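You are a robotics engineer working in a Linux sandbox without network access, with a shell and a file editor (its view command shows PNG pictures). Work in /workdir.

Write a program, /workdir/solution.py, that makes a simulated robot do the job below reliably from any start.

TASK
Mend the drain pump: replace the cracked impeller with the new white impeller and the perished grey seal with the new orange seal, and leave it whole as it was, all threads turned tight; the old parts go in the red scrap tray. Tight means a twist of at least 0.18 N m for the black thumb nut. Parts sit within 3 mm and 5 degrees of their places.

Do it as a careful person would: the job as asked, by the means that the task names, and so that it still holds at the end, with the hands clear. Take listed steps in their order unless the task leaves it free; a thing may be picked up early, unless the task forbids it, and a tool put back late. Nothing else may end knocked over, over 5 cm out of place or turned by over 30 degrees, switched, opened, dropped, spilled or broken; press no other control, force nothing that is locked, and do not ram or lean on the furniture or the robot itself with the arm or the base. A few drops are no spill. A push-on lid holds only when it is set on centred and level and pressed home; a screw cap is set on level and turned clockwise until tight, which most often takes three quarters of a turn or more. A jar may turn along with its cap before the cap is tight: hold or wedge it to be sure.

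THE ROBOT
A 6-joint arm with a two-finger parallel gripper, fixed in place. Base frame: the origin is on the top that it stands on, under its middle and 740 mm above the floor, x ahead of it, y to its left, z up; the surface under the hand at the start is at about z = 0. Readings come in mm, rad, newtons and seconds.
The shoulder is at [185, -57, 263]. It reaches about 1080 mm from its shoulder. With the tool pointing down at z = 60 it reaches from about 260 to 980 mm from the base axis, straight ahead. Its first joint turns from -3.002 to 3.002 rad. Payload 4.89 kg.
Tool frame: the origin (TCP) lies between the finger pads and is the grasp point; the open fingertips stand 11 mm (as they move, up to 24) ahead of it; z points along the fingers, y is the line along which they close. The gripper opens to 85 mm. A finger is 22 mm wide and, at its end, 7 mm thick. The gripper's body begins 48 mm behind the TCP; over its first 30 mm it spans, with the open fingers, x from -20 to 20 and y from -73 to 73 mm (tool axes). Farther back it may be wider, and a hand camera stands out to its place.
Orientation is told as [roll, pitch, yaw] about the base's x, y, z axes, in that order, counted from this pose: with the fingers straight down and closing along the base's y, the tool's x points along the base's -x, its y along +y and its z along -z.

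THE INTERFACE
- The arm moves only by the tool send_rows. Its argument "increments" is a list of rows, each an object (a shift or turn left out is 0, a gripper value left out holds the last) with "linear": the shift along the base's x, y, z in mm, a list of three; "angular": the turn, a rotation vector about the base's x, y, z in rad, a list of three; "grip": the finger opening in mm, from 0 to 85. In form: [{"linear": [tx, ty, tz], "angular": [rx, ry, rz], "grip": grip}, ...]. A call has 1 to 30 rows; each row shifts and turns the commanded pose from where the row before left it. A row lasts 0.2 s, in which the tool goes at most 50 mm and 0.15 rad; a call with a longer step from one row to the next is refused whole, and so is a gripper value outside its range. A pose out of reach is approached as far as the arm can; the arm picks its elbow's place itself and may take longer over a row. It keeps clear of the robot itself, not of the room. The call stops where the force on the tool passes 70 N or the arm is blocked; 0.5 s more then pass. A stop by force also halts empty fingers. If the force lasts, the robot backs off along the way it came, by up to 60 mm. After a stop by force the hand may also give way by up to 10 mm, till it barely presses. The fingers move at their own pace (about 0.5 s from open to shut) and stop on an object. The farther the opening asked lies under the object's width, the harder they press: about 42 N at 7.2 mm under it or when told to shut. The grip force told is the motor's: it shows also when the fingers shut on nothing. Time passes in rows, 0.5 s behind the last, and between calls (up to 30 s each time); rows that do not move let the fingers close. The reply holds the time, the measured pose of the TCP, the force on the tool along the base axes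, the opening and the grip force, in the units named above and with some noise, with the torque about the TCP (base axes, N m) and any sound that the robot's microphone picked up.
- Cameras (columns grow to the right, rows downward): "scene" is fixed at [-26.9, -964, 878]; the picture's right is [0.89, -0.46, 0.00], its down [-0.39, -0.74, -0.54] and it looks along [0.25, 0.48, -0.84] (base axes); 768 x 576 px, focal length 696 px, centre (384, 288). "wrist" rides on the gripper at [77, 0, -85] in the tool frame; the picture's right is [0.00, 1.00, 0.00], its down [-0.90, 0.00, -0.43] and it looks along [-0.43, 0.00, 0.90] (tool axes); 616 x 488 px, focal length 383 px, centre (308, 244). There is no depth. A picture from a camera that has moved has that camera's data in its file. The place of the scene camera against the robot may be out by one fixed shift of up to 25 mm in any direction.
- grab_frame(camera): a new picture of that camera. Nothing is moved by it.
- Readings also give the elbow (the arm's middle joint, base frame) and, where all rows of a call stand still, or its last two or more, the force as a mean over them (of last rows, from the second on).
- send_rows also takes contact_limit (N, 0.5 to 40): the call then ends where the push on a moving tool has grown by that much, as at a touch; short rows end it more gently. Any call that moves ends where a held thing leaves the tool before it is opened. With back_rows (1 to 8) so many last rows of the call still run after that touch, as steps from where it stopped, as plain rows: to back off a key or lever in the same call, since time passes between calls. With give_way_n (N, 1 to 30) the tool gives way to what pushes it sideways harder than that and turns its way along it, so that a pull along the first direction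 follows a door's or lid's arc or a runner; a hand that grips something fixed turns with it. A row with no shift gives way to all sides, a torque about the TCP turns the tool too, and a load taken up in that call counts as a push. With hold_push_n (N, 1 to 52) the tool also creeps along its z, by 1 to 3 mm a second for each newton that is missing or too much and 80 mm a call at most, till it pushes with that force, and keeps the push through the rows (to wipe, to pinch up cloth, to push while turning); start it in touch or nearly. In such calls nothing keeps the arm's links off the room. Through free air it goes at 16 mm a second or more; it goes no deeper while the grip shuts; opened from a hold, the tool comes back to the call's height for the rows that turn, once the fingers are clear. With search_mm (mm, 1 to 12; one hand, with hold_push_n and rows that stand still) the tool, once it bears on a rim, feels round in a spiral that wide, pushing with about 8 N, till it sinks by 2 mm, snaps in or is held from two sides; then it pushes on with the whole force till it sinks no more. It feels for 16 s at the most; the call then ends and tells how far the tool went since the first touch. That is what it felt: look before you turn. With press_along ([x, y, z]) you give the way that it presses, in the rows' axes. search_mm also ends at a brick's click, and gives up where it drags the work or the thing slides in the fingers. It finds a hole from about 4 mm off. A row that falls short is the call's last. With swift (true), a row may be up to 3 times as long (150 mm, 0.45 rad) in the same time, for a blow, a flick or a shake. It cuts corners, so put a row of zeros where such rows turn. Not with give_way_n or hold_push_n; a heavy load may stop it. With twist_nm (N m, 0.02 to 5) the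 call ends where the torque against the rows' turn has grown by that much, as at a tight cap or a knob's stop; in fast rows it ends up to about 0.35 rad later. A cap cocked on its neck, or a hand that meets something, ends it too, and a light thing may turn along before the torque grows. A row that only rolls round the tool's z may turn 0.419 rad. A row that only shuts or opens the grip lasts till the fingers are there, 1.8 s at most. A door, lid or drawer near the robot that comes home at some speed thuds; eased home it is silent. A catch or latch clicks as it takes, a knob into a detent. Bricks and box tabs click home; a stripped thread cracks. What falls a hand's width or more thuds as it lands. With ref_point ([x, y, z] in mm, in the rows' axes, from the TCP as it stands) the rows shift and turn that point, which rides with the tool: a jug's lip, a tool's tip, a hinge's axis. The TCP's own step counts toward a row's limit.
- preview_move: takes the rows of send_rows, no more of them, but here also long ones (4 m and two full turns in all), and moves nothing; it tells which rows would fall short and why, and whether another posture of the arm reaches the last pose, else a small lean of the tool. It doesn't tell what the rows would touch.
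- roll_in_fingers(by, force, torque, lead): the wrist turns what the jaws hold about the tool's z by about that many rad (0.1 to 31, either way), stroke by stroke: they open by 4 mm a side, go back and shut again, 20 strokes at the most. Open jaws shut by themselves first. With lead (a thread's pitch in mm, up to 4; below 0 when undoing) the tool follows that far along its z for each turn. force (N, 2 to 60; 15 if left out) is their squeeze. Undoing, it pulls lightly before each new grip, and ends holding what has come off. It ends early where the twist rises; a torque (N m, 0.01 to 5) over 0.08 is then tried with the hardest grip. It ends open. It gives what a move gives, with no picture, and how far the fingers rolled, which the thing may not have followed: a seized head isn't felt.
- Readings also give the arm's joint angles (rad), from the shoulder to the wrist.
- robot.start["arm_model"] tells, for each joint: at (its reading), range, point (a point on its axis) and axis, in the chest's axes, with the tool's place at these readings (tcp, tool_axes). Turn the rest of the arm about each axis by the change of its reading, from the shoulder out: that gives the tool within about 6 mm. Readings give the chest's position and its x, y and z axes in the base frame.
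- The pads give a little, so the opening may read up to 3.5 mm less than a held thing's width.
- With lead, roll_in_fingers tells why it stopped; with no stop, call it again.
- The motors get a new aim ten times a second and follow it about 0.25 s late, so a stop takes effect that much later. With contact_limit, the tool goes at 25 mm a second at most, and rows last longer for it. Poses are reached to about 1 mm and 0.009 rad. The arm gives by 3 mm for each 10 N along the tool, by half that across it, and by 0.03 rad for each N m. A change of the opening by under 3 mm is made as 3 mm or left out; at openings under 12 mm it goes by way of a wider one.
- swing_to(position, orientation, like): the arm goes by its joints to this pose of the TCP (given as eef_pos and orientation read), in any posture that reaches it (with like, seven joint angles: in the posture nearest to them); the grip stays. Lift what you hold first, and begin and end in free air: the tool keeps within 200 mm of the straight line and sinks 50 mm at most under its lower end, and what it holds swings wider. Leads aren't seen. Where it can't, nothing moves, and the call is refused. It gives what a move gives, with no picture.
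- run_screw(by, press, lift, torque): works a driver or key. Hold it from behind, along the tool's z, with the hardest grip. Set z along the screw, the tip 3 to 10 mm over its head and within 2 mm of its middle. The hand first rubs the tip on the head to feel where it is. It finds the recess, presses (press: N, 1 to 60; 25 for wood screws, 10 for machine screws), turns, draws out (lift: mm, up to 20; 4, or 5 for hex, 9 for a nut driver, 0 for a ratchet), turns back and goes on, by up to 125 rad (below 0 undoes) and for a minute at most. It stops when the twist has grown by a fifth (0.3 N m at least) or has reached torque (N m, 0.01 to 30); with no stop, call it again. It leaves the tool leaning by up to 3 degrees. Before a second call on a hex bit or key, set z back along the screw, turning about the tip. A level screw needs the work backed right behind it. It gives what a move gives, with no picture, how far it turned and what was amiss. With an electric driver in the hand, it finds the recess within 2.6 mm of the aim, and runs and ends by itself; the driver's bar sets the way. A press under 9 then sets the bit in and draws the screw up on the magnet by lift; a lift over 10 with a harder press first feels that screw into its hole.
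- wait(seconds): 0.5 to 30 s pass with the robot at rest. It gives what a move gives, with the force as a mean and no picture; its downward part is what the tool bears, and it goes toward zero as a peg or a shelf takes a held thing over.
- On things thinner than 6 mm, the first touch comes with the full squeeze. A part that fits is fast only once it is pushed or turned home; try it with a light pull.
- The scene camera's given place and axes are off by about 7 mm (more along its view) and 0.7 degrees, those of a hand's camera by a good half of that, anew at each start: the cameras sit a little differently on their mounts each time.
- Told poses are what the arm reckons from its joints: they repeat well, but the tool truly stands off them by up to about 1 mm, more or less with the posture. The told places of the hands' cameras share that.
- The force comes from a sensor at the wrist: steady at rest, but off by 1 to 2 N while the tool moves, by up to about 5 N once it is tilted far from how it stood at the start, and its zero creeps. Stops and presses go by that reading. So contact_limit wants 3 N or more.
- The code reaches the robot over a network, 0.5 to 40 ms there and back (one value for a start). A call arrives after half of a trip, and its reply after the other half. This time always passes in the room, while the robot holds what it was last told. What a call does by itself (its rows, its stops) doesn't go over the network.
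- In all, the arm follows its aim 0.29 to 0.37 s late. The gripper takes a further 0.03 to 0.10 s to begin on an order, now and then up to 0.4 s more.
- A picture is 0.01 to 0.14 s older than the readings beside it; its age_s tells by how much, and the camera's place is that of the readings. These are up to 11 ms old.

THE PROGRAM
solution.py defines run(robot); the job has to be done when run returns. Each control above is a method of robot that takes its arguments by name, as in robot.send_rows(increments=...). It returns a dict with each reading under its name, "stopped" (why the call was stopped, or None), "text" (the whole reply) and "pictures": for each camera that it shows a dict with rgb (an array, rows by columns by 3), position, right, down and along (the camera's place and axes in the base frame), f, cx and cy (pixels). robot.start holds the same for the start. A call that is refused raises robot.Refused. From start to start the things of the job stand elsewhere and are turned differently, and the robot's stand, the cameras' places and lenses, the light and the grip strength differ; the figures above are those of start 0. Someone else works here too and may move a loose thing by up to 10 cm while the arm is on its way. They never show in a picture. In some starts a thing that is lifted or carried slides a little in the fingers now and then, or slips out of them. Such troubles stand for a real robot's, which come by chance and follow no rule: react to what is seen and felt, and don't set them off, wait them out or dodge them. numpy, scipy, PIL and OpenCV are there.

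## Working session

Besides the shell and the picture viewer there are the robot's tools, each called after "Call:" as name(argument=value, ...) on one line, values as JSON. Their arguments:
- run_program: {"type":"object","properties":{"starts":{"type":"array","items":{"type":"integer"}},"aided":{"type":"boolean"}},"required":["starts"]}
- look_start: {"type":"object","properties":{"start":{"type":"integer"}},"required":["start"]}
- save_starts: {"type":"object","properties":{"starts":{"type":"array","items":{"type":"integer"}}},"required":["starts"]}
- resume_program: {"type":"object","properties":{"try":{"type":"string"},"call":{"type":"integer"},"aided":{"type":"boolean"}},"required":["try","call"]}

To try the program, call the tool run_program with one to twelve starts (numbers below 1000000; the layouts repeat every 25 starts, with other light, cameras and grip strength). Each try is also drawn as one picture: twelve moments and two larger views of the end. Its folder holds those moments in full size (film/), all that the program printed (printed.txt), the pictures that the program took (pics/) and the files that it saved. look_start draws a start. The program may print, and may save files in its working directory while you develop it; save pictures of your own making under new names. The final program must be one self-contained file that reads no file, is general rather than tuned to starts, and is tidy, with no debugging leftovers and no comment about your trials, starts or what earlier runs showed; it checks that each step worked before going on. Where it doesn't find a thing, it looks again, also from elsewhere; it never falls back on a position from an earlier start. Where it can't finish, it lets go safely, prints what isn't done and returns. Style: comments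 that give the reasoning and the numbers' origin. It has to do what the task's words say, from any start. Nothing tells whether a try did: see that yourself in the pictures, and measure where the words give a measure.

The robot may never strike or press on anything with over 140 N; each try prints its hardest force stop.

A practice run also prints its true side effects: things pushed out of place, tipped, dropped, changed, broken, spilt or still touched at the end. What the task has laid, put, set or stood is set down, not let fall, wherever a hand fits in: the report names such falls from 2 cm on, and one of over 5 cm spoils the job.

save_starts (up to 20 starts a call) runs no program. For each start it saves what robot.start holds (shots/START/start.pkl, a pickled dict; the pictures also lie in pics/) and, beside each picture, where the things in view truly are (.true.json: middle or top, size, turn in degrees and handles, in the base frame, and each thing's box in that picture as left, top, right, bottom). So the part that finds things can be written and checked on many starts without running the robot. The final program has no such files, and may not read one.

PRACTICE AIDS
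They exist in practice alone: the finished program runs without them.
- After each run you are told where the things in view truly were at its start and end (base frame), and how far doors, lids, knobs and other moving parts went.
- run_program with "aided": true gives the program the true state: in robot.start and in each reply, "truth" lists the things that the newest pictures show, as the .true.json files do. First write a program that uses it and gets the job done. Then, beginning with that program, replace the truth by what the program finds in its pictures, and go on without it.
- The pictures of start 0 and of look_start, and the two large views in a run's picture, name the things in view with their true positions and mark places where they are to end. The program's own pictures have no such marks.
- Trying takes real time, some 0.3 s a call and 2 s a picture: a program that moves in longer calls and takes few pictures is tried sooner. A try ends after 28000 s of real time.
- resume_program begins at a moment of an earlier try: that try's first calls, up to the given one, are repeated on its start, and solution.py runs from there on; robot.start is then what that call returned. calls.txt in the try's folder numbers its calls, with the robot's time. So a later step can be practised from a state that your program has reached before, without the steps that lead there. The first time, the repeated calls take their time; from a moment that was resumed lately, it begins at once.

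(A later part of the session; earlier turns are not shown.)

```bash
cd /workdir; cat src/d_search.py src/e_arm.py
```

```text
def tints(rgb):
    """Red over green and green over blue, as shares of the whole light, and the brightness."""
    r, g, b = np.moveaxis(rgb, -1, 0)
    whole = r + g + b + 1
    return (r - g) / whole, (g - b) / whole, whole / 3


def white_balance(rgb):
    """Gains that undo a camera's colour cast, by the table's green."""
    pixels = cv2.GaussianBlur(rgb.astype(np.float32), (0, 0), 1.5).reshape(-1, 3)
    green = pixels[is_green(*tints(pixels))]
    if len(green) < 2000:
        return np.ones(3, np.float32)
    mean = np.median(green, 0)
    return (TABLE_GREEN * mean.sum() / mean).astype(np.float32)


TABLE_GREEN = np.array([0.301, 0.379, 0.320])  # its shares of red, green and blue in white light


# Colours only point out where to try a shape, so their bounds are wide enough for any cast.
def is_wood(rg, gb, light):
    yellow = np.interp(light, (190, 235), (0.068, 0.035))  # glare washes it out
    return (rg > -0.003) & (rg < 0.11) & (gb > yellow / 2) & (gb < 0.15) & (rg + gb > yellow) & (light > 70)


def is_green(rg, gb, light):
    return (rg < -0.035) & (gb > 0.005) & (light > 30)


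def is_blue(rg, gb, light):
    return (rg + gb < -0.08) & (gb < -0.03) & (light > 25)


def is_red(rg, gb, light):
    return (rg > 0.13) & (gb < 0.05) & (light > 35)


def is_orange(rg, gb, light):
    return (rg > 0.13) & (gb > 0.03) & (light > 35)


def is_pale(rg, gb, light):
    return (rg > -0.03) & (rg < 0.05) & (np.abs(gb) < 0.035) & (light > 95)


def is_grey(rg, gb, light):
    return (np.abs(rg + 0.01) < 0.03) & (gb > -0.06) & (gb < 0.025) & (light > 70)


def is_stained(rg, gb, light):
    return (rg > 0) & (rg < 0.12) & (gb > 0.02) & (light > 50) & (light < 170)


def is_dark(rg, gb, light):
    return (np.abs(rg) < 0.07) & (np.abs(gb) < 0.07) & (light < 105)


def is_dull(rg, gb, light):
    return is_dark(rg, gb, 0.7 * light)


class Kind:
    """A kind of thing, as the search knows it.

    Its colour covers a patch of about this size at this level over its origin. It looks the same
    after a turn by period (0 for a round thing); core is the part of its shape that is round.
    """

    def __init__(self, shape, colour, size, level, top, period=0.0, core=None):
        self.shape, self.colour, self.core = shape, colour, core or shape
        self.size, self.level, self.top, self.period = size, level, top, period
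        self.radius = size[0] / 2

    def turns(self):
        """The turns to try from the patch's own; a step moves the rim by some 5 mm."""
        step = 5 / self.radius
        if self.period < PI:
            return np.arange(0, self.period + 1e-9, step)
        return np.concatenate([half + step * np.arange(-3, 4) for half in np.arange(0, self.period - 1, PI)])

    def middle(self, pose):
        return pose.ahead(self.top / 2).p


class Chart:
    """A square grid on the table, seen from above."""

    def __init__(self, middle, reach, cell):
        steps = np.arange(-reach, reach + cell, cell)
        self.xy = np.stack(np.meshgrid(middle[0] + steps, middle[1] + steps, indexing='ij'), -1)
        self.cell = cell

    def paint(self, views, colour, z):
        """Which cells, at this height, show this colour in any of the views."""
        cells = np.dstack([self.xy, np.full(self.xy.shape[:2], z)])
        return np.max([sample(view.mask(colour), view.project(cells)) for view in views], 0)

    def patches(self, layer, size):
        """How much better the layer fills a rectangle than the band round it, and at which turn."""
        band = 4 + 0.12 * size[0]
        half = math.ceil((math.hypot(*size) / 2 + band) / self.cell)
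        x, y = np.mgrid[-half:half + 1, -half:half + 1] * self.cell
        angles = np.arange(18) * PI / 18 if size[0] != size[1] else np.zeros(1)
        scores = []
        for c, s in zip(np.cos(angles), np.sin(angles)):
            beyond = np.maximum(np.abs(c * x + s * y) - size[0] / 2, np.abs(c * y - s * x) - size[1] / 2)
            inner, outer = beyond <= 0, (beyond > 0) & (beyond <= band)
            scores.append(cv2.filter2D(layer, -1, (inner / inner.sum() - outer / outer.sum()).astype(np.float32)))
        return np.max(scores, 0), angles[np.argmax(scores, 0)]

    def blur(self, layer, mm):
        return cv2.GaussianBlur(layer.astype(np.float32), (0, 0), mm / self.cell)

    def opened(self, mask, mm):
        """The mask without what is narrower than this."""
        size = round(mm / self.cell) | 1
        brush = cv2.getStructuringElement(cv2.MORPH_ELLIPSE, (size, size))
        return cv2.morphologyEx(mask.astype(np.uint8), cv2.MORPH_OPEN, brush) > 0

    def depth(self, mask):
        """How far each cell lies inside the mask, in mm; below 0 outside it."""
        inner, outer = (cv2.distanceTransform(m.astype(np.uint8), cv2.DIST_L2, 5) for m in (mask, ~mask))
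        return np.clip(inner - outer, -1e4, 1e4) * self.cell

    def hull(self, xy):
        """The mask of all that lies between these points."""
        mask = np.zeros(self.xy.shape[:2], np.uint8)
        if len(xy):
            cv2.fillConvexPoly(mask, cv2.convexHull(self.index(xy)[:, ::-1].astype(np.int32)), 1)
        return mask > 0

    def index(self, xy):
        index = np.round((np.asarray(xy)[..., :2] - self.xy[0, 0]) / self.cell).astype(int)
        return np.clip(index, 0, len(self.xy) - 1)

    def at(self, layer, xy):
        index = self.index(xy)
        return layer[index[..., 0], index[..., 1]]

    def away(self, xy):
        return np.linalg.norm(self.xy - np.asarray(xy)[:2], axis=-1)

    def peaks(self, layer, least, apart, count):
        layer, found = layer.copy(), []
        while len(found) < count and layer.max() > least:
            found.append(self.xy.reshape(-1, 2)[layer.argmax()])
            layer[self.away(found[-1]) < apart] = least
        return found


def board_guesses(view, hub):
    """Where, in the arm's reach, a view from afar shows the most wood with blue on it."""
    chart = Chart(hub, 1000, 8)
    wood = chart.paint([view], is_wood, BOARD)
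    blue = chart.paint([view], is_blue, BOARD) * (chart.blur(wood, 50) > 0.2)
    reach = (chart.away(hub) > 380) & (chart.away(hub) < 760)
    return chart.peaks(chart.blur(wood + 4 * blue, 120) * reach, 0.1, 350, 2)


class Ground:
    """What pictures from above tell of the work top round a place on the board.

    Each layer tells how far a cell lies inside: the board, bare wood or table, the room that board
    and table make up together, and the space that is free of anything tall.
    """

    def __init__(self, views, middle, hub):
        chart = self.chart = Chart(middle, 600, 4)
        wood, green, red = (chart.paint(views, colour, BOARD) > 0.5 for colour in (is_wood, is_green, is_red))
        # The pump and the mat may cut the board's wood in pieces. Other wood lies far off, and what
        # passes for wood on the leaflet is narrow.
        _, pieces = cv2.connectedComponents(chart.opened(wood, 24).astype(np.uint8))
        board = chart.hull(chart.xy[np.isin(pieces, pieces[chart.opened(wood, 72) & (chart.away(middle) < 280)])])
        self.board = chart.depth(board)
        self.bare = np.maximum(chart.depth(~chart.opened(~wood, 8) & board),
                               chart.depth(~chart.opened(~green, 8) & ~board))
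        _, pieces = cv2.connectedComponents((~chart.opened(~(board | green | red), 44)).astype(np.uint8))
        room = pieces == max(1, chart.at(pieces, middle))
        self.room = chart.depth(room)
        # Whatever else is near the board counts as tall, like the leaflet; only the robot's foot doesn't.
        self.free = chart.depth(room | (self.board < -240) | (chart.away(hub) < 260))

    def height(self, xy, margin=2.0):
        """The ground's height, with the board taken as larger by the margin."""
        return BOARD * (self.chart.at(self.board, xy) > -margin)


def sightings(views, kind, chart, allowed, height):
    """Upright poses at which a thing's colour stands out, with how well its shape fits, the best first.

    height tells for a place how high the thing's origin would lie there.
    """
    paint = chart.paint(views, kind.colour, height(chart.xy.mean((0, 1))) + kind.level)
    scores, angles = chart.patches(paint, kind.size)
    found = []
    for xy in chart.peaks(scores * allowed, max(0.06, 0.2 * (scores * allowed).max()), kind.radius, 6):
        guess = upright(xy, height(xy), chart.at(angles, xy))
        view = max(views, key=lambda v: len(v.outline(kind.shape, guess)[0]))
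        _, pose = slide(view, kind.shape, guess, 10 + 0.15 * kind.radius, kind.turns())
        pose, share = fit([view], kind.shape, pose)
        found.append((share, pose))
    return sorted(found, key=lambda f: -f[0])


BOX = np.array([80.0, 80.0, 28.0])  # within this, a thing's picture shifts but hardly changes
# Axes that point every way, some 22 degrees apart.
ATTITUDES = [turn(heading * UP) @ turn([0, tilt, 0]) for tilt in np.arange(9) * PI / 8
             for heading in np.linspace(0, 2 * PI, max(1, round(16 * math.sin(tilt))), endpoint=False)]


class Hunt:
    """The search of several close views for a part that may lie any way up.

    possible tells of a pose whether the part can lie so.
    """

    def __init__(self, views, kind, possible):
        self.views, self.kind, self.possible = views, kind, possible
        self.radius = kind.core.corners[:, 0].max()
        self.step = 0.12 * self.radius  # in mm, and about as many pixels
        self.edges = [self.edge_maps(view) for view in views]
        self.pose, self.merit = None, 0.0

    def edge_maps(self, view):
        """For twelve directions, one map under another: how near an edge of the part's colour runs that way."""
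        coloured = cv2.dilate(view.mask(self.kind.colour), np.ones((7, 7), np.uint8))
        brush = cv2.getStructuringElement(cv2.MORPH_ELLIPSE, (round(1.8 * self.step) | 1,) * 2)
        maps = (np.maximum(0, view.edge_field(0.1) @ way[:2]) ** 2 * coloured for way in compass(12).astype(np.float32))
        return np.vstack([cv2.GaussianBlur(cv2.dilate(m, brush), (0, 0), 0.45 * self.step) for m in maps])

    def scores(self, shape, pose, spots):
        """For each view, how well its maps bear out the shape when it is slid by each of the spots."""
        for view, edges, slid in zip(self.views, self.edges, spots):
            _, pixels, normals = view.outline(shape, pose, blocked=False)
            ways = np.round(np.arctan2(normals[:, 1], normals[:, 0]) * 12 / PI) % 12
            pixels = (pixels + np.outer(ways, [0, len(view.rgb)]))[::len(pixels) // 60 + 1]
            yield sample(edges, pixels + slid[:, None]).mean(1) if len(pixels) >= 12 else np.zeros(len(slid))

    def guesses(self, middle):
        """Slides the part's round core through a box in all attitudes. Gives the best few at two places."""
        sides = (np.arange(-side / 2, side / 2 + self.step, self.step) for side in BOX)
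        shifts = np.stack(np.meshgrid(*sides), -1).reshape(-1, 3)
        # Shifts that fall on the same spot of a picture are scored once.
        spots, indices = zip(*(np.unique(np.round((view.project(middle + shifts) - view.project(middle)) / self.step) * self.step,
                                         axis=0, return_inverse=True) for view in self.views))
        poses = [Pose(middle, axes).ahead(-self.kind.top / 2) for axes in ATTITUDES]
        scores = np.array([sum(seen[index.ravel()] for seen, index in zip(self.scores(self.kind.core, pose, spots), indices))
                           for pose in poses]) / len(self.views)
        for _ in range(2):
            if scores.max() < 0.38:
                return
            near = np.linalg.norm((shifts - shifts[scores.max(0).argmax()])[:, :2], axis=1) < 1.5 * self.radius
            for k in np.argsort(-scores[:, near].max(1))[:5]:
                yield Pose(poses[k].p + shifts[near][scores[k, near].argmax()], poses[k].R)
            scores[:, near] = 0

    def spun(self, guess):
        """The core's pose from a guess, turned about its axis till the rest of the shape fits best."""
        pose, _ = fit(self.views, self.kind.core, guess, (3, 3, 3, 0.2, 0.2, 0.2), reaches=(5, 4, 3, 2))
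        poses = (pose * upright((0, 0), 0, angle) for angle in np.arange(0, self.kind.period + 1e-9, 4 / self.kind.radius))
        return max(poses, key=lambda p: sum(self.scores(self.kind.shape, p, np.zeros((len(self.views), 1, 2))))[0])

    def weigh(self, guess):
        pose, _ = fit(self.views, self.kind.shape, guess, (2, 2, 2, 0.1, 0.1, 0.1))
        merit = evidence(self.views, self.kind.shape, pose)
        if merit > self.merit and self.possible(pose):
            self.pose, self.merit = pose, merit

    def through(self, middles):
        """Searches the boxes round these points in turn. Gives the part's pose, or None.

        The evidence for a part comes to 0.55 and more; clutter gives 0.35 at the most.
        """
        for middle in middles:
            for guess in self.guesses(middle):
                self.weigh(self.spun(guess))
            if self.merit > 0.5:
                break
        if self.pose is None:
            return None
        # A fit may have caught the wrong ones of like edges, so it is begun anew from all round.
        for guess in self.guesses(self.kind.middle(self.pose)):
            self.weigh(self.spun(guess))
        self.weigh(self.pose * upright((0, 0), 0, PI))
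        self.weigh(self.pose.ahead(self.kind.top) * Pose([0, 0, 0], FLIP))
        for nudge in np.diag([3, 3, 4, 0.15, 0.15, 0.15]):
            self.weigh(self.pose.moved(nudge))
            self.weigh(self.pose.moved(-nudge))
        return self.pose if self.merit > 0.42 else None


class Mishap(Exception):
    """A step went wrong in a way that a fresh look and another try may mend."""


class Dropped(Mishap):
    """What the hand carried has left it."""


STILL = {}  # a row that doesn't move
ROLL = 2.85  # the wrist rolls to 3.05 rad either way
WRIST = 242.0  # its middle lies this far behind the TCP
STIFFNESS = np.array([6.5, 6.5, 3.0])  # N per mm, with the tool pointing down


class Arm:
    """Moves in the base frame. Every move counts from the measured pose, so errors don't add up."""

    def __init__(self, robot):
        self.robot, start = robot, robot.start
        self.heard, self.carrying = '', False
        self.note(start)
        model = start['arm_model']
        self.hub = (start['chest position'] + np.array(model['point'][0]) @ start['chest axes'])[:2]
        # The wrist stands this far beside the plane in which the arm bends.
        self.side = abs(np.subtract(model['tcp'], model['point'][0]) @ model['axis'][1])
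        self.mount = self.tool.inverse() * View(start['pictures']['wrist']).told

    def note(self, reply):
        self.tool = Pose(reply['eef_pos'], Rotation.from_euler('xyz', reply['orientation']).as_matrix() @ FLIP)
        self.opening, self.roll = reply['grip_width'], reply['joint angles'][6]
        self.force, self.twist = np.array(reply.get('mean force', reply['contact_force'])), reply['torque'][2]
        self.heard += str(reply.get('heard', ''))
        self.stopped = reply['stopped'] or next((key for key in reply if 'out of reach' in key), '')

    def call(self, rows, **options):
        try:
            self.note(self.robot.send_rows(increments=rows, **options))
        except self.robot.Refused as refusal:
            raise Mishap(f'a move was refused ({refusal})') from None

    def send(self, rows, **options):
        """Runs the rows and tells whether they all ran."""
        for first in range(0, len(rows), 30):
            self.call(rows[first:first + 30], **options)
            stopped = self.stopped
            if self.carrying and 'left the tool' in stopped:
                self.call([STILL] * 3)  # emptied fingers shut in this time
            if self.carrying and self.opening < 3:
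                raise Dropped('the part slipped from the fingers')
            if stopped:
                return False
        return True

    # The arm's build

    def heading(self, tool):
        """The first joint's angle at this pose."""
        x, y = tool.ahead(-WRIST).p[:2] - self.hub
        return math.atan2(y, x) - math.asin(min(1.0, self.side / math.hypot(x, y)))

    def hinge(self, tool):
        """The axis about which shoulder and elbow bend at this pose."""
        return turn(self.heading(tool) * UP)[:, 1]

    def roll_at(self, tool):
        x, y, _ = self.hinge(tool) @ tool.R
        return math.atan2(x, y)

    def rolled(self, xy, z, roll, pitch=0.0):
        """The pose at this place in which the wrist has about this roll."""
        return hand(xy, z, self.heading(hand(xy, z, 0)) - roll, pitch)

    def balls(self, tool, opening, width):
        """Middles and radii of balls that fill the hand and the wrist, for fingers that shut on this width."""
        pad, tip = opening / 2, tip_ahead(width)
        finger = [(x, pad + 3.5, tip - back, 3.5) for x in (-7.5, 0, 7.5) for back in (3.5, 10.5, 17.5)]
        finger += [(-3, pad + 8, tip - 28, 10), (3, pad + 8, tip - 28, 10), (0, pad + 12, tip - 50, 16), (0, 52, -42, 21)]
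        body = [(0, 0, -68, 20), (0, 0, -95, 42), (82, 0, -92, 28), (0, 0, -140, 42), (0, 0, -190, 50), (0, 0, -WRIST, 55)]
        balls = np.array(finger + [(x, -y, z, r) for x, y, z, r in finger] + body)
        # The joint before the wrist lies 100 mm from it, and the forearm ends beside that.
        hinge = self.hinge(tool)
        joint = tool.ahead(-WRIST).p + 100 * unit(np.cross(hinge, tool.R[:, 2]))
        return np.vstack([tool(balls[:, :3]), joint, joint - self.side * hinge]), np.r_[balls[:, 3], 55, 55]

    # Moves

    def path(self, start, goal, step=45.0, angle=0.14):
        """Rows that go round the robot, and turn the way that keeps the wrist off its stops."""
        def polar(pose):
            x, y = pose.p[:2] - self.hub
            lean = rotvec(turn(-pose.yaw * UP) @ pose.R @ FLIP)
            return np.r_[math.hypot(x, y), math.atan2(y, x), pose.p[2], pose.yaw, lean]

        begin = polar(start)
        change = polar(goal) - begin
        change[1] = wrap(change[1])
        way_round = wrap(self.heading(goal) - self.heading(start)) - self.roll_at(goal) + self.roll_at(start)
        change[3] = way_round + wrap(change[3] - way_round)
        length = np.linalg.norm([change[0], change[1] * (begin[0] + max(0, change[0])), change[2]])
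        count = max(1, math.ceil(max(length / step, (abs(change[3]) + np.linalg.norm(change[4:])) / angle)))
        rows, last = [], start
        for share in np.arange(1, count + 1) / count:
            r, bearing, z, yaw, *lean = begin + share * change
            xy = self.hub + [r * math.cos(bearing), r * math.sin(bearing)]
            here = Pose([*xy, z], turn(yaw * UP) @ turn(lean) @ FLIP)
            rows.append({'linear': (here.p - last.p).tolist(), 'angular': rotvec(here.R @ last.R.T).tolist()})
            last = here
        return rows

    def reaches(self, goal, clear):
        over = goal.at_height(clear + 150 * goal.lean)
        rows = self.path(self.tool, over, 120, 0.6) + self.path(over, goal, 120)
        try:
            return 'would fall short' not in self.robot.preview_move(increments=rows)
        except self.robot.Refused:
            return False

    def go(self, goal, opening=None):
        """A move through free air, as far as the arm reaches. Tells whether it got there."""
        for _ in range(3):
            rows = self.path(self.tool, goal) + [STILL]
            if opening is not None:
                rows[0]['grip'] = opening
            if self.send(rows) or 'reach' in self.stopped:
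                return not self.stopped
            # Fingertips that pressed on a part count as having held it; that stop is harmless.
            if self.stopped and 'left the tool' not in self.stopped:
                break
        raise Mishap('the arm met something on its way')

    def cross(self, goal, opening):
        """A move high up. Where the direct way is barred, it goes upright and farther from the mast behind the arm."""
        if self.go(goal, opening):
            return
        for pose in (self.tool, goal):
            x, y = pose.p[:2] - self.hub
            xy = self.hub + turn(-0.1 * math.atan2(y, x) * UP)[:2, :2] @ (x, y)
            self.go(self.rolled(xy, pose.p[2], self.roll_at(pose)), opening)
        self.go(goal)

    def creep(self, goal, limit, step):
        """A slow move that ends at a touch. Tells whether it did."""
        self.send(self.path(self.tool, goal, step), contact_limit=limit)
        return 'force' in self.stopped

    def feel(self, z, limit=3.0, step=1.5):
        return self.creep(self.tool.at_height(z), limit, step)

    def rise(self, z):
        if self.tool.p[2] < z - 3:
            self.go(self.tool.at_height(z))

    def travel(self, goal, clear, opening=None):
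        """Up to the clear height, across, and down by feel; a small correction is made where the hand is."""
        def far():
            return np.linalg.norm((goal.p - self.tool.p)[:2]) > 12 or self.tool.angle_to(goal) > 0.2

        # A leaning hand swings its wrist wide and low.
        over, high = max(goal.p[2], clear + 150 * goal.lean), clear + 150 * max(goal.lean, self.tool.lean)
        if far() or over == goal.p[2]:
            self.rise(high)
            self.cross(goal.at_height(max(over, high)), opening)
            if high > over + 5:
                self.go(goal.at_height(over))
        elif opening is not None and abs(opening - self.opening) > 2:
            self.grip(opening)
        if goal.p[2] < over and (far() or self.creep(goal, 10, 10)):
            raise Mishap("the hand didn't get down to its place")

    def settle(self, goal):
        """A move ends up to 1 mm off its aim; a few small ones halve that."""
        for _ in range(3):
            if np.abs(goal.p - self.tool.p).max() < 0.5 and self.tool.angle_to(goal) < 0.012:
                return
            self.send(self.path(self.tool, goal))

    def lower(self, goal, limit=5.0, up=UP):
        """Comes down on the goal, mending its line on the way. Tells whether it touched.

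        The joints' play depends on the way they last moved, so the corrections go downward too.
        """
        for above in (8, 3, 0):
            if (self.tool.p - goal.p) @ up > above + 1 or above == 0:
                if self.creep(Pose(goal.p + above * up, goal.R), limit, 4 if above else 1.5):
                    return True
        return False

    def ease(self):
        """Gives way to what pushes on the hand, so that it doesn't jump when the fingers open."""
        for _ in range(3):
            self.send([STILL, STILL])
            if np.abs(self.force).max() < 2 + 5 * self.tool.lean:  # leaning puts the sensor off
                return
            self.send([{'linear': np.clip(0.9 * self.force / STIFFNESS, -15, 15).tolist()}])

    def grip(self, opening, rest=0):
        self.send([{'grip': opening}] + [STILL] * rest)

    def spin(self, angle, lead=0.0, step=0.41, **options):
        """Turns about the vertical, rising by lead for each turn anticlockwise."""
        count = max(1, math.ceil(abs(angle) / step))
        row = {'angular': [0, 0, angle / count], 'linear': [0, 0, lead * angle / count / (2 * PI)]}
        return self.send([row] * count, **options)

    def press(self, force):
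        """Pushes down ever harder, till something snaps home or the force is reached."""
        self.heard = ''
        for _ in range(30):
            if self.force[2] > force or 'snap' in self.heard:
                return
            # Pushed along the tool, the arm also leans sideways; that is taken out as it comes.
            shift = np.clip(0.7 * self.force / STIFFNESS, -1, 1)
            shift[2] = -np.clip((force + 2 - self.force[2]) / STIFFNESS[2], 0.7, 2.5)
            self.send([{'linear': shift.tolist()}, STILL, STILL])
```

```bash
cd /workdir; cat src/f_cell.py
```

```text
class Lost(Mishap):
    """A sign that a thing isn't where it was thought to be."""

    def __init__(self, thing, sign="the picture doesn't show the"):
        super().__init__(f'{sign} {thing.name}')
        self.thing = thing


class Unfinished(Exception):
    """The job can't go on."""


AROUND = np.arange(12) * PI / 6


class Grasp:
    """A way to hold a part, which is this wide there.

    The pads pinch it within span of this level over its origin, so far aside from its axis, and
    their tips reach this deep past the pinch.
    """

    def __init__(self, width, opening, level, span, depth, aside=0.0, yaws=AROUND):
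        self.width, self.opening, self.level, self.span = width, opening, level, span
        self.depth, self.aside, self.yaws = depth, aside, yaws

    def tool(self, yaw, pitch=0.0):
        """The tool's pose in the part's frame."""
        return hand((0, 0), self.level, yaw, pitch) * Pose([0, self.aside, self.depth - tip_ahead(self.width)])

    def bite(self, held):
        """How far the pinch lies inside the pads' edges, with the part at this pose in the tool's frame."""
        x, _, z = held(np.outer(self.level + np.linspace(-1, 1, 5) * self.span, UP)).T
        return np.minimum(11 - np.abs(x), tip_ahead(self.width) - z).max()


class Thing(Kind):
    """One thing of the job. It is fitted with the first of its grasps; others serve when it has tipped.

    where is 'pump', 'hand', 'loose' or 'tray'. Before it is pressed or screwed home it stands proud of its seat.
    """

    def __init__(self, name, kind, grasps=(), seat=None, proud=0.0, where='loose'):
        super().__init__(*kind)
        self.name, self.grasps, self.seat, self.proud, self.where = name, grasps, seat, proud, where
        self.pose = None
        # The share of its edges that it must show; a large thing meets few by chance.
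        self.enough = 0.45 if self.radius > 60 else 0.6


def make_nut(name, x):
    return Thing(name, (NUT, is_dark, (25, 25), 15, 18), [Grasp(26.3, 38, 12, 4, 6)], Pose([x, 0, EAR]), THREAD, 'pump')


def make_wheel(name, colour, where):
    """An impeller is held by its hub, the fingertips just over the vanes, or else across its disc."""
    grasps = [Grasp(14.8, 26, 19.5, 3, 5, yaws=np.arange(4) * PI / 2), Grasp(38.0, 50, 1, 0, 6, yaws=np.arange(8) * PI / 4)]
    return Thing(name, (IMPELLER, colour, (34, 34), 6, 24.7, PI / 2, HUB), grasps, Pose([0, 0, IMPELLER_SEAT]), 1.5, where)


def make_ring(name, colour, where):
    """A seal is held by its wall, as it squashes when held across."""
    return Thing(name, (SEAL, colour, (54, 54), 10, 12), [Grasp(6.7, 16, 9, 2.5, 3.2, 24.3)], Pose([0, 0, FLANGE]), 8, where)


SEEN = 0.55  # the pump shows 0.7 of its edges and more; other things seldom match half of them
ROUND_THE_WRIST = (-2.35, -0.8, 0.8, 2.35)


class Cell:
    """Keeps track of where everything is, and finds what isn't where it was."""

    def __init__(self, robot):
        self.robot, self.arm = robot, Arm(robot)
        self.fault, self.gains, self.ground = np.zeros(6), None, None
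        self.load = self.grasp = self.held = None  # what the hand carries, how, and its pose in the tool's frame
        self.pump = Thing('pump', (MOTOR, is_blue, (170, 120), 23, 145, 2 * PI))
        self.tray = Thing('scrap tray', (TRAY, is_red, (150, 120), 25, 28, PI))
        self.nuts = [make_nut('first thumb nut', STUD_X), make_nut('second thumb nut', -STUD_X)]
        # By its inlet, so that the camera sees both ears, or else by its skirt.
        grasps = [Grasp(30.7, 45, 62, 6, 8, yaws=(PI / 2, -PI / 2)), Grasp(30.7, 45, 62, 6, 8), Grasp(66.2, 82, 20, 15, 8)]
        self.chamber = Thing('chamber', (CHAMBER, is_grey, (100, 60), 40, 70, 2 * PI, POT), grasps, Pose([0, 0, FLANGE]), 0, 'pump')
        self.old_impeller = make_wheel('cracked impeller', is_stained, 'pump')
        self.new_impeller = make_wheel('new impeller', is_pale, 'loose')
        self.old_seal = make_ring('perished seal', is_dull, 'pump')
        self.new_seal = make_ring('new seal', is_orange, 'loose')
        self.parts = self.nuts + [self.chamber, self.old_impeller, self.new_impeller, self.old_seal, self.new_seal]
        self.pump.shape = self.pump_with()

    # What is where

    def pump_with(self, but=None):
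        shape = MOTOR
        for part in self.parts:
            covered = self.chamber.where == 'pump' and part not in self.nuts + [self.chamber]
            if part.where == 'pump' and part is not but and not covered:
                shape = shape.plus(part.shape, part.seat)
        return shape

    def record(self, part, where, pose=None):
        part.where, part.pose = where, pose
        self.load = part if where == 'hand' else None
        self.arm.carrying = where == 'hand'
        self.pump.shape = self.pump_with()

    def seat(self, part):
        return self.pump.pose * part.seat

    def bodies(self, but):
        """The shapes and poses of all that stands about."""
        loose = [(t.shape, t.pose) for t in [self.tray] + self.parts if t is not but and t.pose]
        return [(self.pump_with(but), self.pump.pose)] + loose

    def scene(self, but):
        scene = Shape()
        for shape, pose in self.bodies(but):
            scene = scene.plus(shape, pose)
        return scene

    def clear(self):
        """The TCP's height at which the hand and its load pass over everything."""
        if not self.load:
            return 200.0
        swing = np.linalg.norm(self.held(self.load.shape.corners), axis=1).max()
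        return max(200.0, self.scene(None).corners[:, 2].max() + swing + 14)

    # Pictures

    def look(self):
        picture = self.robot.grab_frame(camera='wrist')['pictures']['wrist']
        if self.gains is None:
            self.gains = white_balance(picture['rgb'])
        view = View(picture, self.arm.tool, self.arm.opening, self.fault, self.gains)
        if not self.load:
            return view
        self.check_load(view)
        return view.behind(self.load.shape, view.tool * self.held)

    def check_load(self, view):
        """Finds how the load sits in the fingers now."""
        near, shape = view.from_tool(), self.load.shape
        twist = 0.02 if self.load.period else 0  # a round thing's turn can't be seen
        held, share = fit([near], shape, self.held, (1, 0.5, 0, 0, 0, twist), reaches=(3, 2, 2, 1.5))
        if share < 0.6 or np.linalg.norm(held.p - self.held.p) > 1.2:
            # Between two pads a thing can slide along them and swing about the line of closing.
            pivot = Pose([0, 0, tip_ahead(self.arm.opening) - 4])
            tries = [slide(near, shape, pivot.moved([0, 0, down, 0, swing, 0]) * pivot.inverse() * self.held, 7)
                     for down in (-3, 0, 3, 6, 9) for swing in np.arange(-4, 5) * 0.1]
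            for _, guess in sorted(tries, key=lambda t: -t[0])[:4]:
                other, better = fit([near], shape, guess, (2, 1, 2, 0.02, 0.05, twist), reaches=(6, 4, 3, 2, 2, 1.5))
                if better > share + 0.03:
                    held, share = other, better
        if share > 0.4:
            self.held = held

    def from_above(self, xy, height):
        """Pictures straight down on a place, with the hand on each side of the camera in turn."""
        out = np.asarray(xy)[:2] - self.arm.hub
        xy = self.arm.hub + unit(out) * np.clip(np.linalg.norm(out), 430, 720)
        for roll in sorted(ROUND_THE_WRIST, reverse=self.arm.roll > 0):
            eye = self.arm.rolled(xy, height, roll, self.arm.mount.tilt)
            self.arm.travel(eye * Pose(-self.arm.mount.p), LEAFLET, None if self.load else 85)
            yield self.look()

    def from_around(self, xy):
        """Close pictures of a place, from four sides and two heights."""
        for roll in sorted(ROUND_THE_WRIST, reverse=self.arm.roll > 0):
            self.arm.travel(self.arm.rolled(xy, 255 if abs(roll) > PI / 2 else 215, roll), self.clear(), 0)
            yield self.look()

    # Finding things

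    def places(self):
        """Where the pump may stand: by the fixed camera, else anywhere in front of the robot."""
        picture = self.robot.grab_frame(camera='scene')['pictures']['scene']
        yield from board_guesses(View(picture, gains=white_balance(picture['rgb'])), self.arm.hub)
        for bearing in (0, -0.7, -1.4, 0.7, 1.4):
            yield self.arm.hub + 560 * np.array([math.cos(bearing), math.sin(bearing)])

    def find_pump(self):
        """Gives the pump's pose, and pictures from right over it that all bear it out."""
        shape = self.pump.shape
        for place in self.places():
            for view in self.from_above(place, 580):
                ground = Ground([view], place, self.arm.hub)
                found = sightings([view], self.pump, ground.chart, ground.room > 0, lambda xy: 0.0)
                if found and found[0][0] > SEEN:
                    high = list(self.from_above(found[0][1].p, 580))
                    fits = [fit([v], shape, slide(v, shape, found[0][1], 30, (-0.03, 0, 0.03))[1]) for v in high]
                    if min(share for _, share in fits) > SEEN + 0.1:
                        return upright(np.mean([pose.p for pose, _ in fits], 0), 0, fits[0][0].yaw), high
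        raise Unfinished('the pump is nowhere to be seen')

    def calibrate(self):
        """Finds how the wrist camera truly sits, from views of the pump from all sides and two heights."""
        (pose, high), shape = self.find_pump(), self.pump.shape
        views = high + list(self.from_around(pose.p))
        # The camera's place is told to about 4 mm and 0.4 degrees.
        trust, matches = np.array([6, 6, 6, 0.015, 0.015, 0.015]), []
        for view in views:
            points, pixels, normals = view.outline(shape, slide(view, shape, pose, 20, (-0.03, 0, 0.03))[1])
            matches.append((view, points, pixels, normals, np.ones(len(points))))
        pose, fault = solve(matches, pose, (20, 20, 0, 0, 0, 0.1), self.fault, trust)
        for view in views:
            view.fault = fault
        pose, _ = fit(views, shape, pose, trust=trust, reaches=(6, 5, 4, 3, 3, 2, 2, 1.5))
        # The pump may have been moved between two of the pictures.
        if min(agreement(view, shape, pose) for view in views) < SEEN:
            raise Mishap("the pictures of the pump don't agree")
        self.pump.pose, self.fault = pose, views[0].fault
        self.ground = Ground(high, pose.p, self.arm.hub)
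        for thing in (self.tray, self.new_seal, self.new_impeller):
            if not self.spot(thing, high):
                self.search(thing)

    def spot(self, thing, views):
        """Looks for an upright thing all over these views, save where others are known to be."""
        chart = self.ground.chart
        allowed = self.ground.room > 0
        for other in [self.pump, self.tray] + self.parts:
            if other is not thing and other.pose:
                allowed = allowed & (chart.away(other.pose.p) > 0.5 * other.size[1])
        height = (lambda xy: 0.0) if thing is self.pump else self.ground.height
        found = sightings(views, thing, chart, allowed, height)
        if found and found[0][0] > thing.enough:
            thing.pose = found[0][1]
            return True
        return False

    def search(self, thing):
        """Looks from above: round the pump, then on all sides of it."""
        middle = self.pump.pose.p
        for place, height in [(middle, 580)] + [(middle + 200 * out, 460) for out in compass(4)]:
            for view in self.from_above(place, height):
                if self.spot(thing, [view]):
                    return
        raise Unfinished(f'the {thing.name} is nowhere to be seen')

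    def survey(self):
        """Checks from above whether anything has been moved."""
        views = list(self.from_above(self.pump.pose.p, 520))
        for thing in [self.pump, self.tray] + self.parts:
            if thing.where == 'loose' and thing.pose and thing.pose.tilt < 0.05:
                if not any(self.follow(thing, view) for view in views):
                    self.spot(thing, views)

    def boxes(self, part, xy, scene):
        """Where round a place a part may lie, the nearest first: on the ground, and on what stands there."""
        steps = [np.array([x, y]) for x in range(-2, 3) for y in range(-2, 3) if abs(x * y) < 4]
        for step in sorted(steps, key=np.linalg.norm):
            middle = xy + step * BOX[:2]
            if self.ground.chart.at(self.ground.room, middle) > -BOX[0] / 2:
                near = np.linalg.norm(scene.corners[:, :2] - middle, axis=1) < BOX[0]
                for z in np.arange(BOARD, scene.corners[near, 2].max(initial=BOARD) + 1, BOX[2]):
                    yield np.r_[middle, z + part.top / 2 + 4]

    def can_lie(self, part, pose, scene):
        """A part can't be off the work top, be sunk into it or into other things, nor be where its twin is."""
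        corners, middle = pose(part.shape.corners), part.middle(pose)
        twins = [other.middle(other.pose or self.seat(other)) for other in self.parts
                 if other.shape is part.shape and other is not part]
        return (self.ground.chart.at(self.ground.room, middle) > -10
                and np.all(corners[:, 2] > self.ground.height(corners, -8) - 3) and scene.gaps(corners).min() > -4
                and all(np.linalg.norm(twin - middle) > 10 for twin in twins))

    def hunt(self, part, xy):
        """Searches round a place. What it finds far out or faintly, it looks at again from right there."""
        scene = self.scene(part)
        for _ in range(2):
            views = [view.behind(scene) for view in self.from_around(xy)]
            hunt = Hunt(views, part, lambda pose: self.can_lie(part, pose, scene))
            pose = hunt.through(self.boxes(part, xy, scene))
            if not pose or (hunt.merit > 0.55 and np.linalg.norm(part.middle(pose)[:2] - xy) < 60):
                break
            xy = part.middle(pose)[:2]
        return pose

    def locate(self, part):
        """Finds a part that has fallen or been moved, however it lies: near where it was, then farther off."""
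        chart, was = self.ground.chart, part.pose or self.seat(part)
        reach = chart.away(self.arm.hub)
        barred = (self.ground.room < 0) | (self.ground.free < 20) | (reach < 300) | (reach > 820)
        for station in chart.peaks(-chart.away(was.p) - 1e4 * barred, -800, 200, 16):
            pose = self.hunt(part, station)
            if pose:
                return self.found(part, pose, was)
        raise Unfinished(f'the {part.name} is nowhere to be seen')

    def found(self, part, pose, was):
        """Records where a part turned up."""
        middle, axis = part.middle(pose), pose.R[:, 2]
        if not part.period:
            # A seal is the same either way up. A round part is best gripped along its level diameter.
            axis = -axis if part.shape is SEAL and axis[2] < 0 else axis
            axes = turn(math.atan2(axis[1], axis[0]) * UP) @ turn([0, math.acos(np.clip(axis[2], -1, 1)), 0])
            pose = Pose(middle, axes).ahead(-part.top / 2)
        if np.linalg.norm(middle - part.middle(was)) < 3 and axis @ was.R[:, 2] > 0.99:
            part.enough -= 0.1  # it was there after all, and shows few of its edges in this place
        stands = pose.tilt * part.radius < 2.5  # as near as the pictures tell
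        if stands:
            z, floor = middle[2] - part.top / 2, self.ground.height(middle)
            pose = upright(middle, floor if abs(z - floor) < 2.5 else z, pose.yaw)
        off_seat = pose.p - self.seat(part).p
        in_tray = np.all(np.abs(self.tray.pose.inverse()(middle)) < (70, 55, 22))
        if stands and math.hypot(*off_seat[:2]) < 3 and -4 < off_seat[2] < part.proud + 3:
            self.record(part, 'pump')
        else:
            self.record(part, 'tray' if in_tray and part.where == 'tray' else 'loose', pose)

    def follow(self, thing, view):
        """Corrects a thing's pose by a view. Tells whether it is still near where it was."""
        if thing is not self.pump:
            view = view.behind(self.scene(thing))
        pose, share = fit([view], thing.shape, thing.pose)
        if share < 0.7:
            turns = np.array([0, -4, 4]) / thing.radius if thing.period else (0.0,)
            other, better = fit([view], thing.shape, slide(view, thing.shape, thing.pose, 12, turns)[1])
            if better > share:
                pose, share = other, better
        if share > thing.enough:
            thing.pose = pose
        return share > thing.enough

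    def on_seat(self, part, view):
        """A part's pose on or just over its seat, as a close view shows it."""
        view, seat = view.behind(self.pump_with(part), self.pump.pose), self.seat(part)
        guesses = [seat.moved([0, 0, up, 0, 0, angle]) for up in np.arange(0, part.proud + 2, 3)
                   for angle in (part.turns() if part.period < PI else [0])]
        freedom = (1, 1, 2, 0.03, 0.03, 0) if part.shape is SEAL else (0.3, 0.3, 2, 0, 0, 0.1 * part.period)
        pose, share = max((fit([view], part.shape, guess, freedom) for guess in guesses), key=lambda f: f[1])
        if share < part.enough - 0.1:
            raise Lost(part)
        return pose

    def line_up(self, thing, goal, opening=None):
        """Brings the hand to goal(), which depends on where the thing is, till a picture confirms it."""
        for _ in range(5):
            self.arm.travel(goal(), self.clear(), opening)
            view = self.look()
            if not self.follow(thing, view):
                raise Lost(thing)
            if np.linalg.norm(goal().p - self.arm.tool.p) < 6 and self.arm.tool.angle_to(goal()) < 0.1:
                return view
        raise Mishap(f"the hand doesn't get to the {thing.name}")
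```

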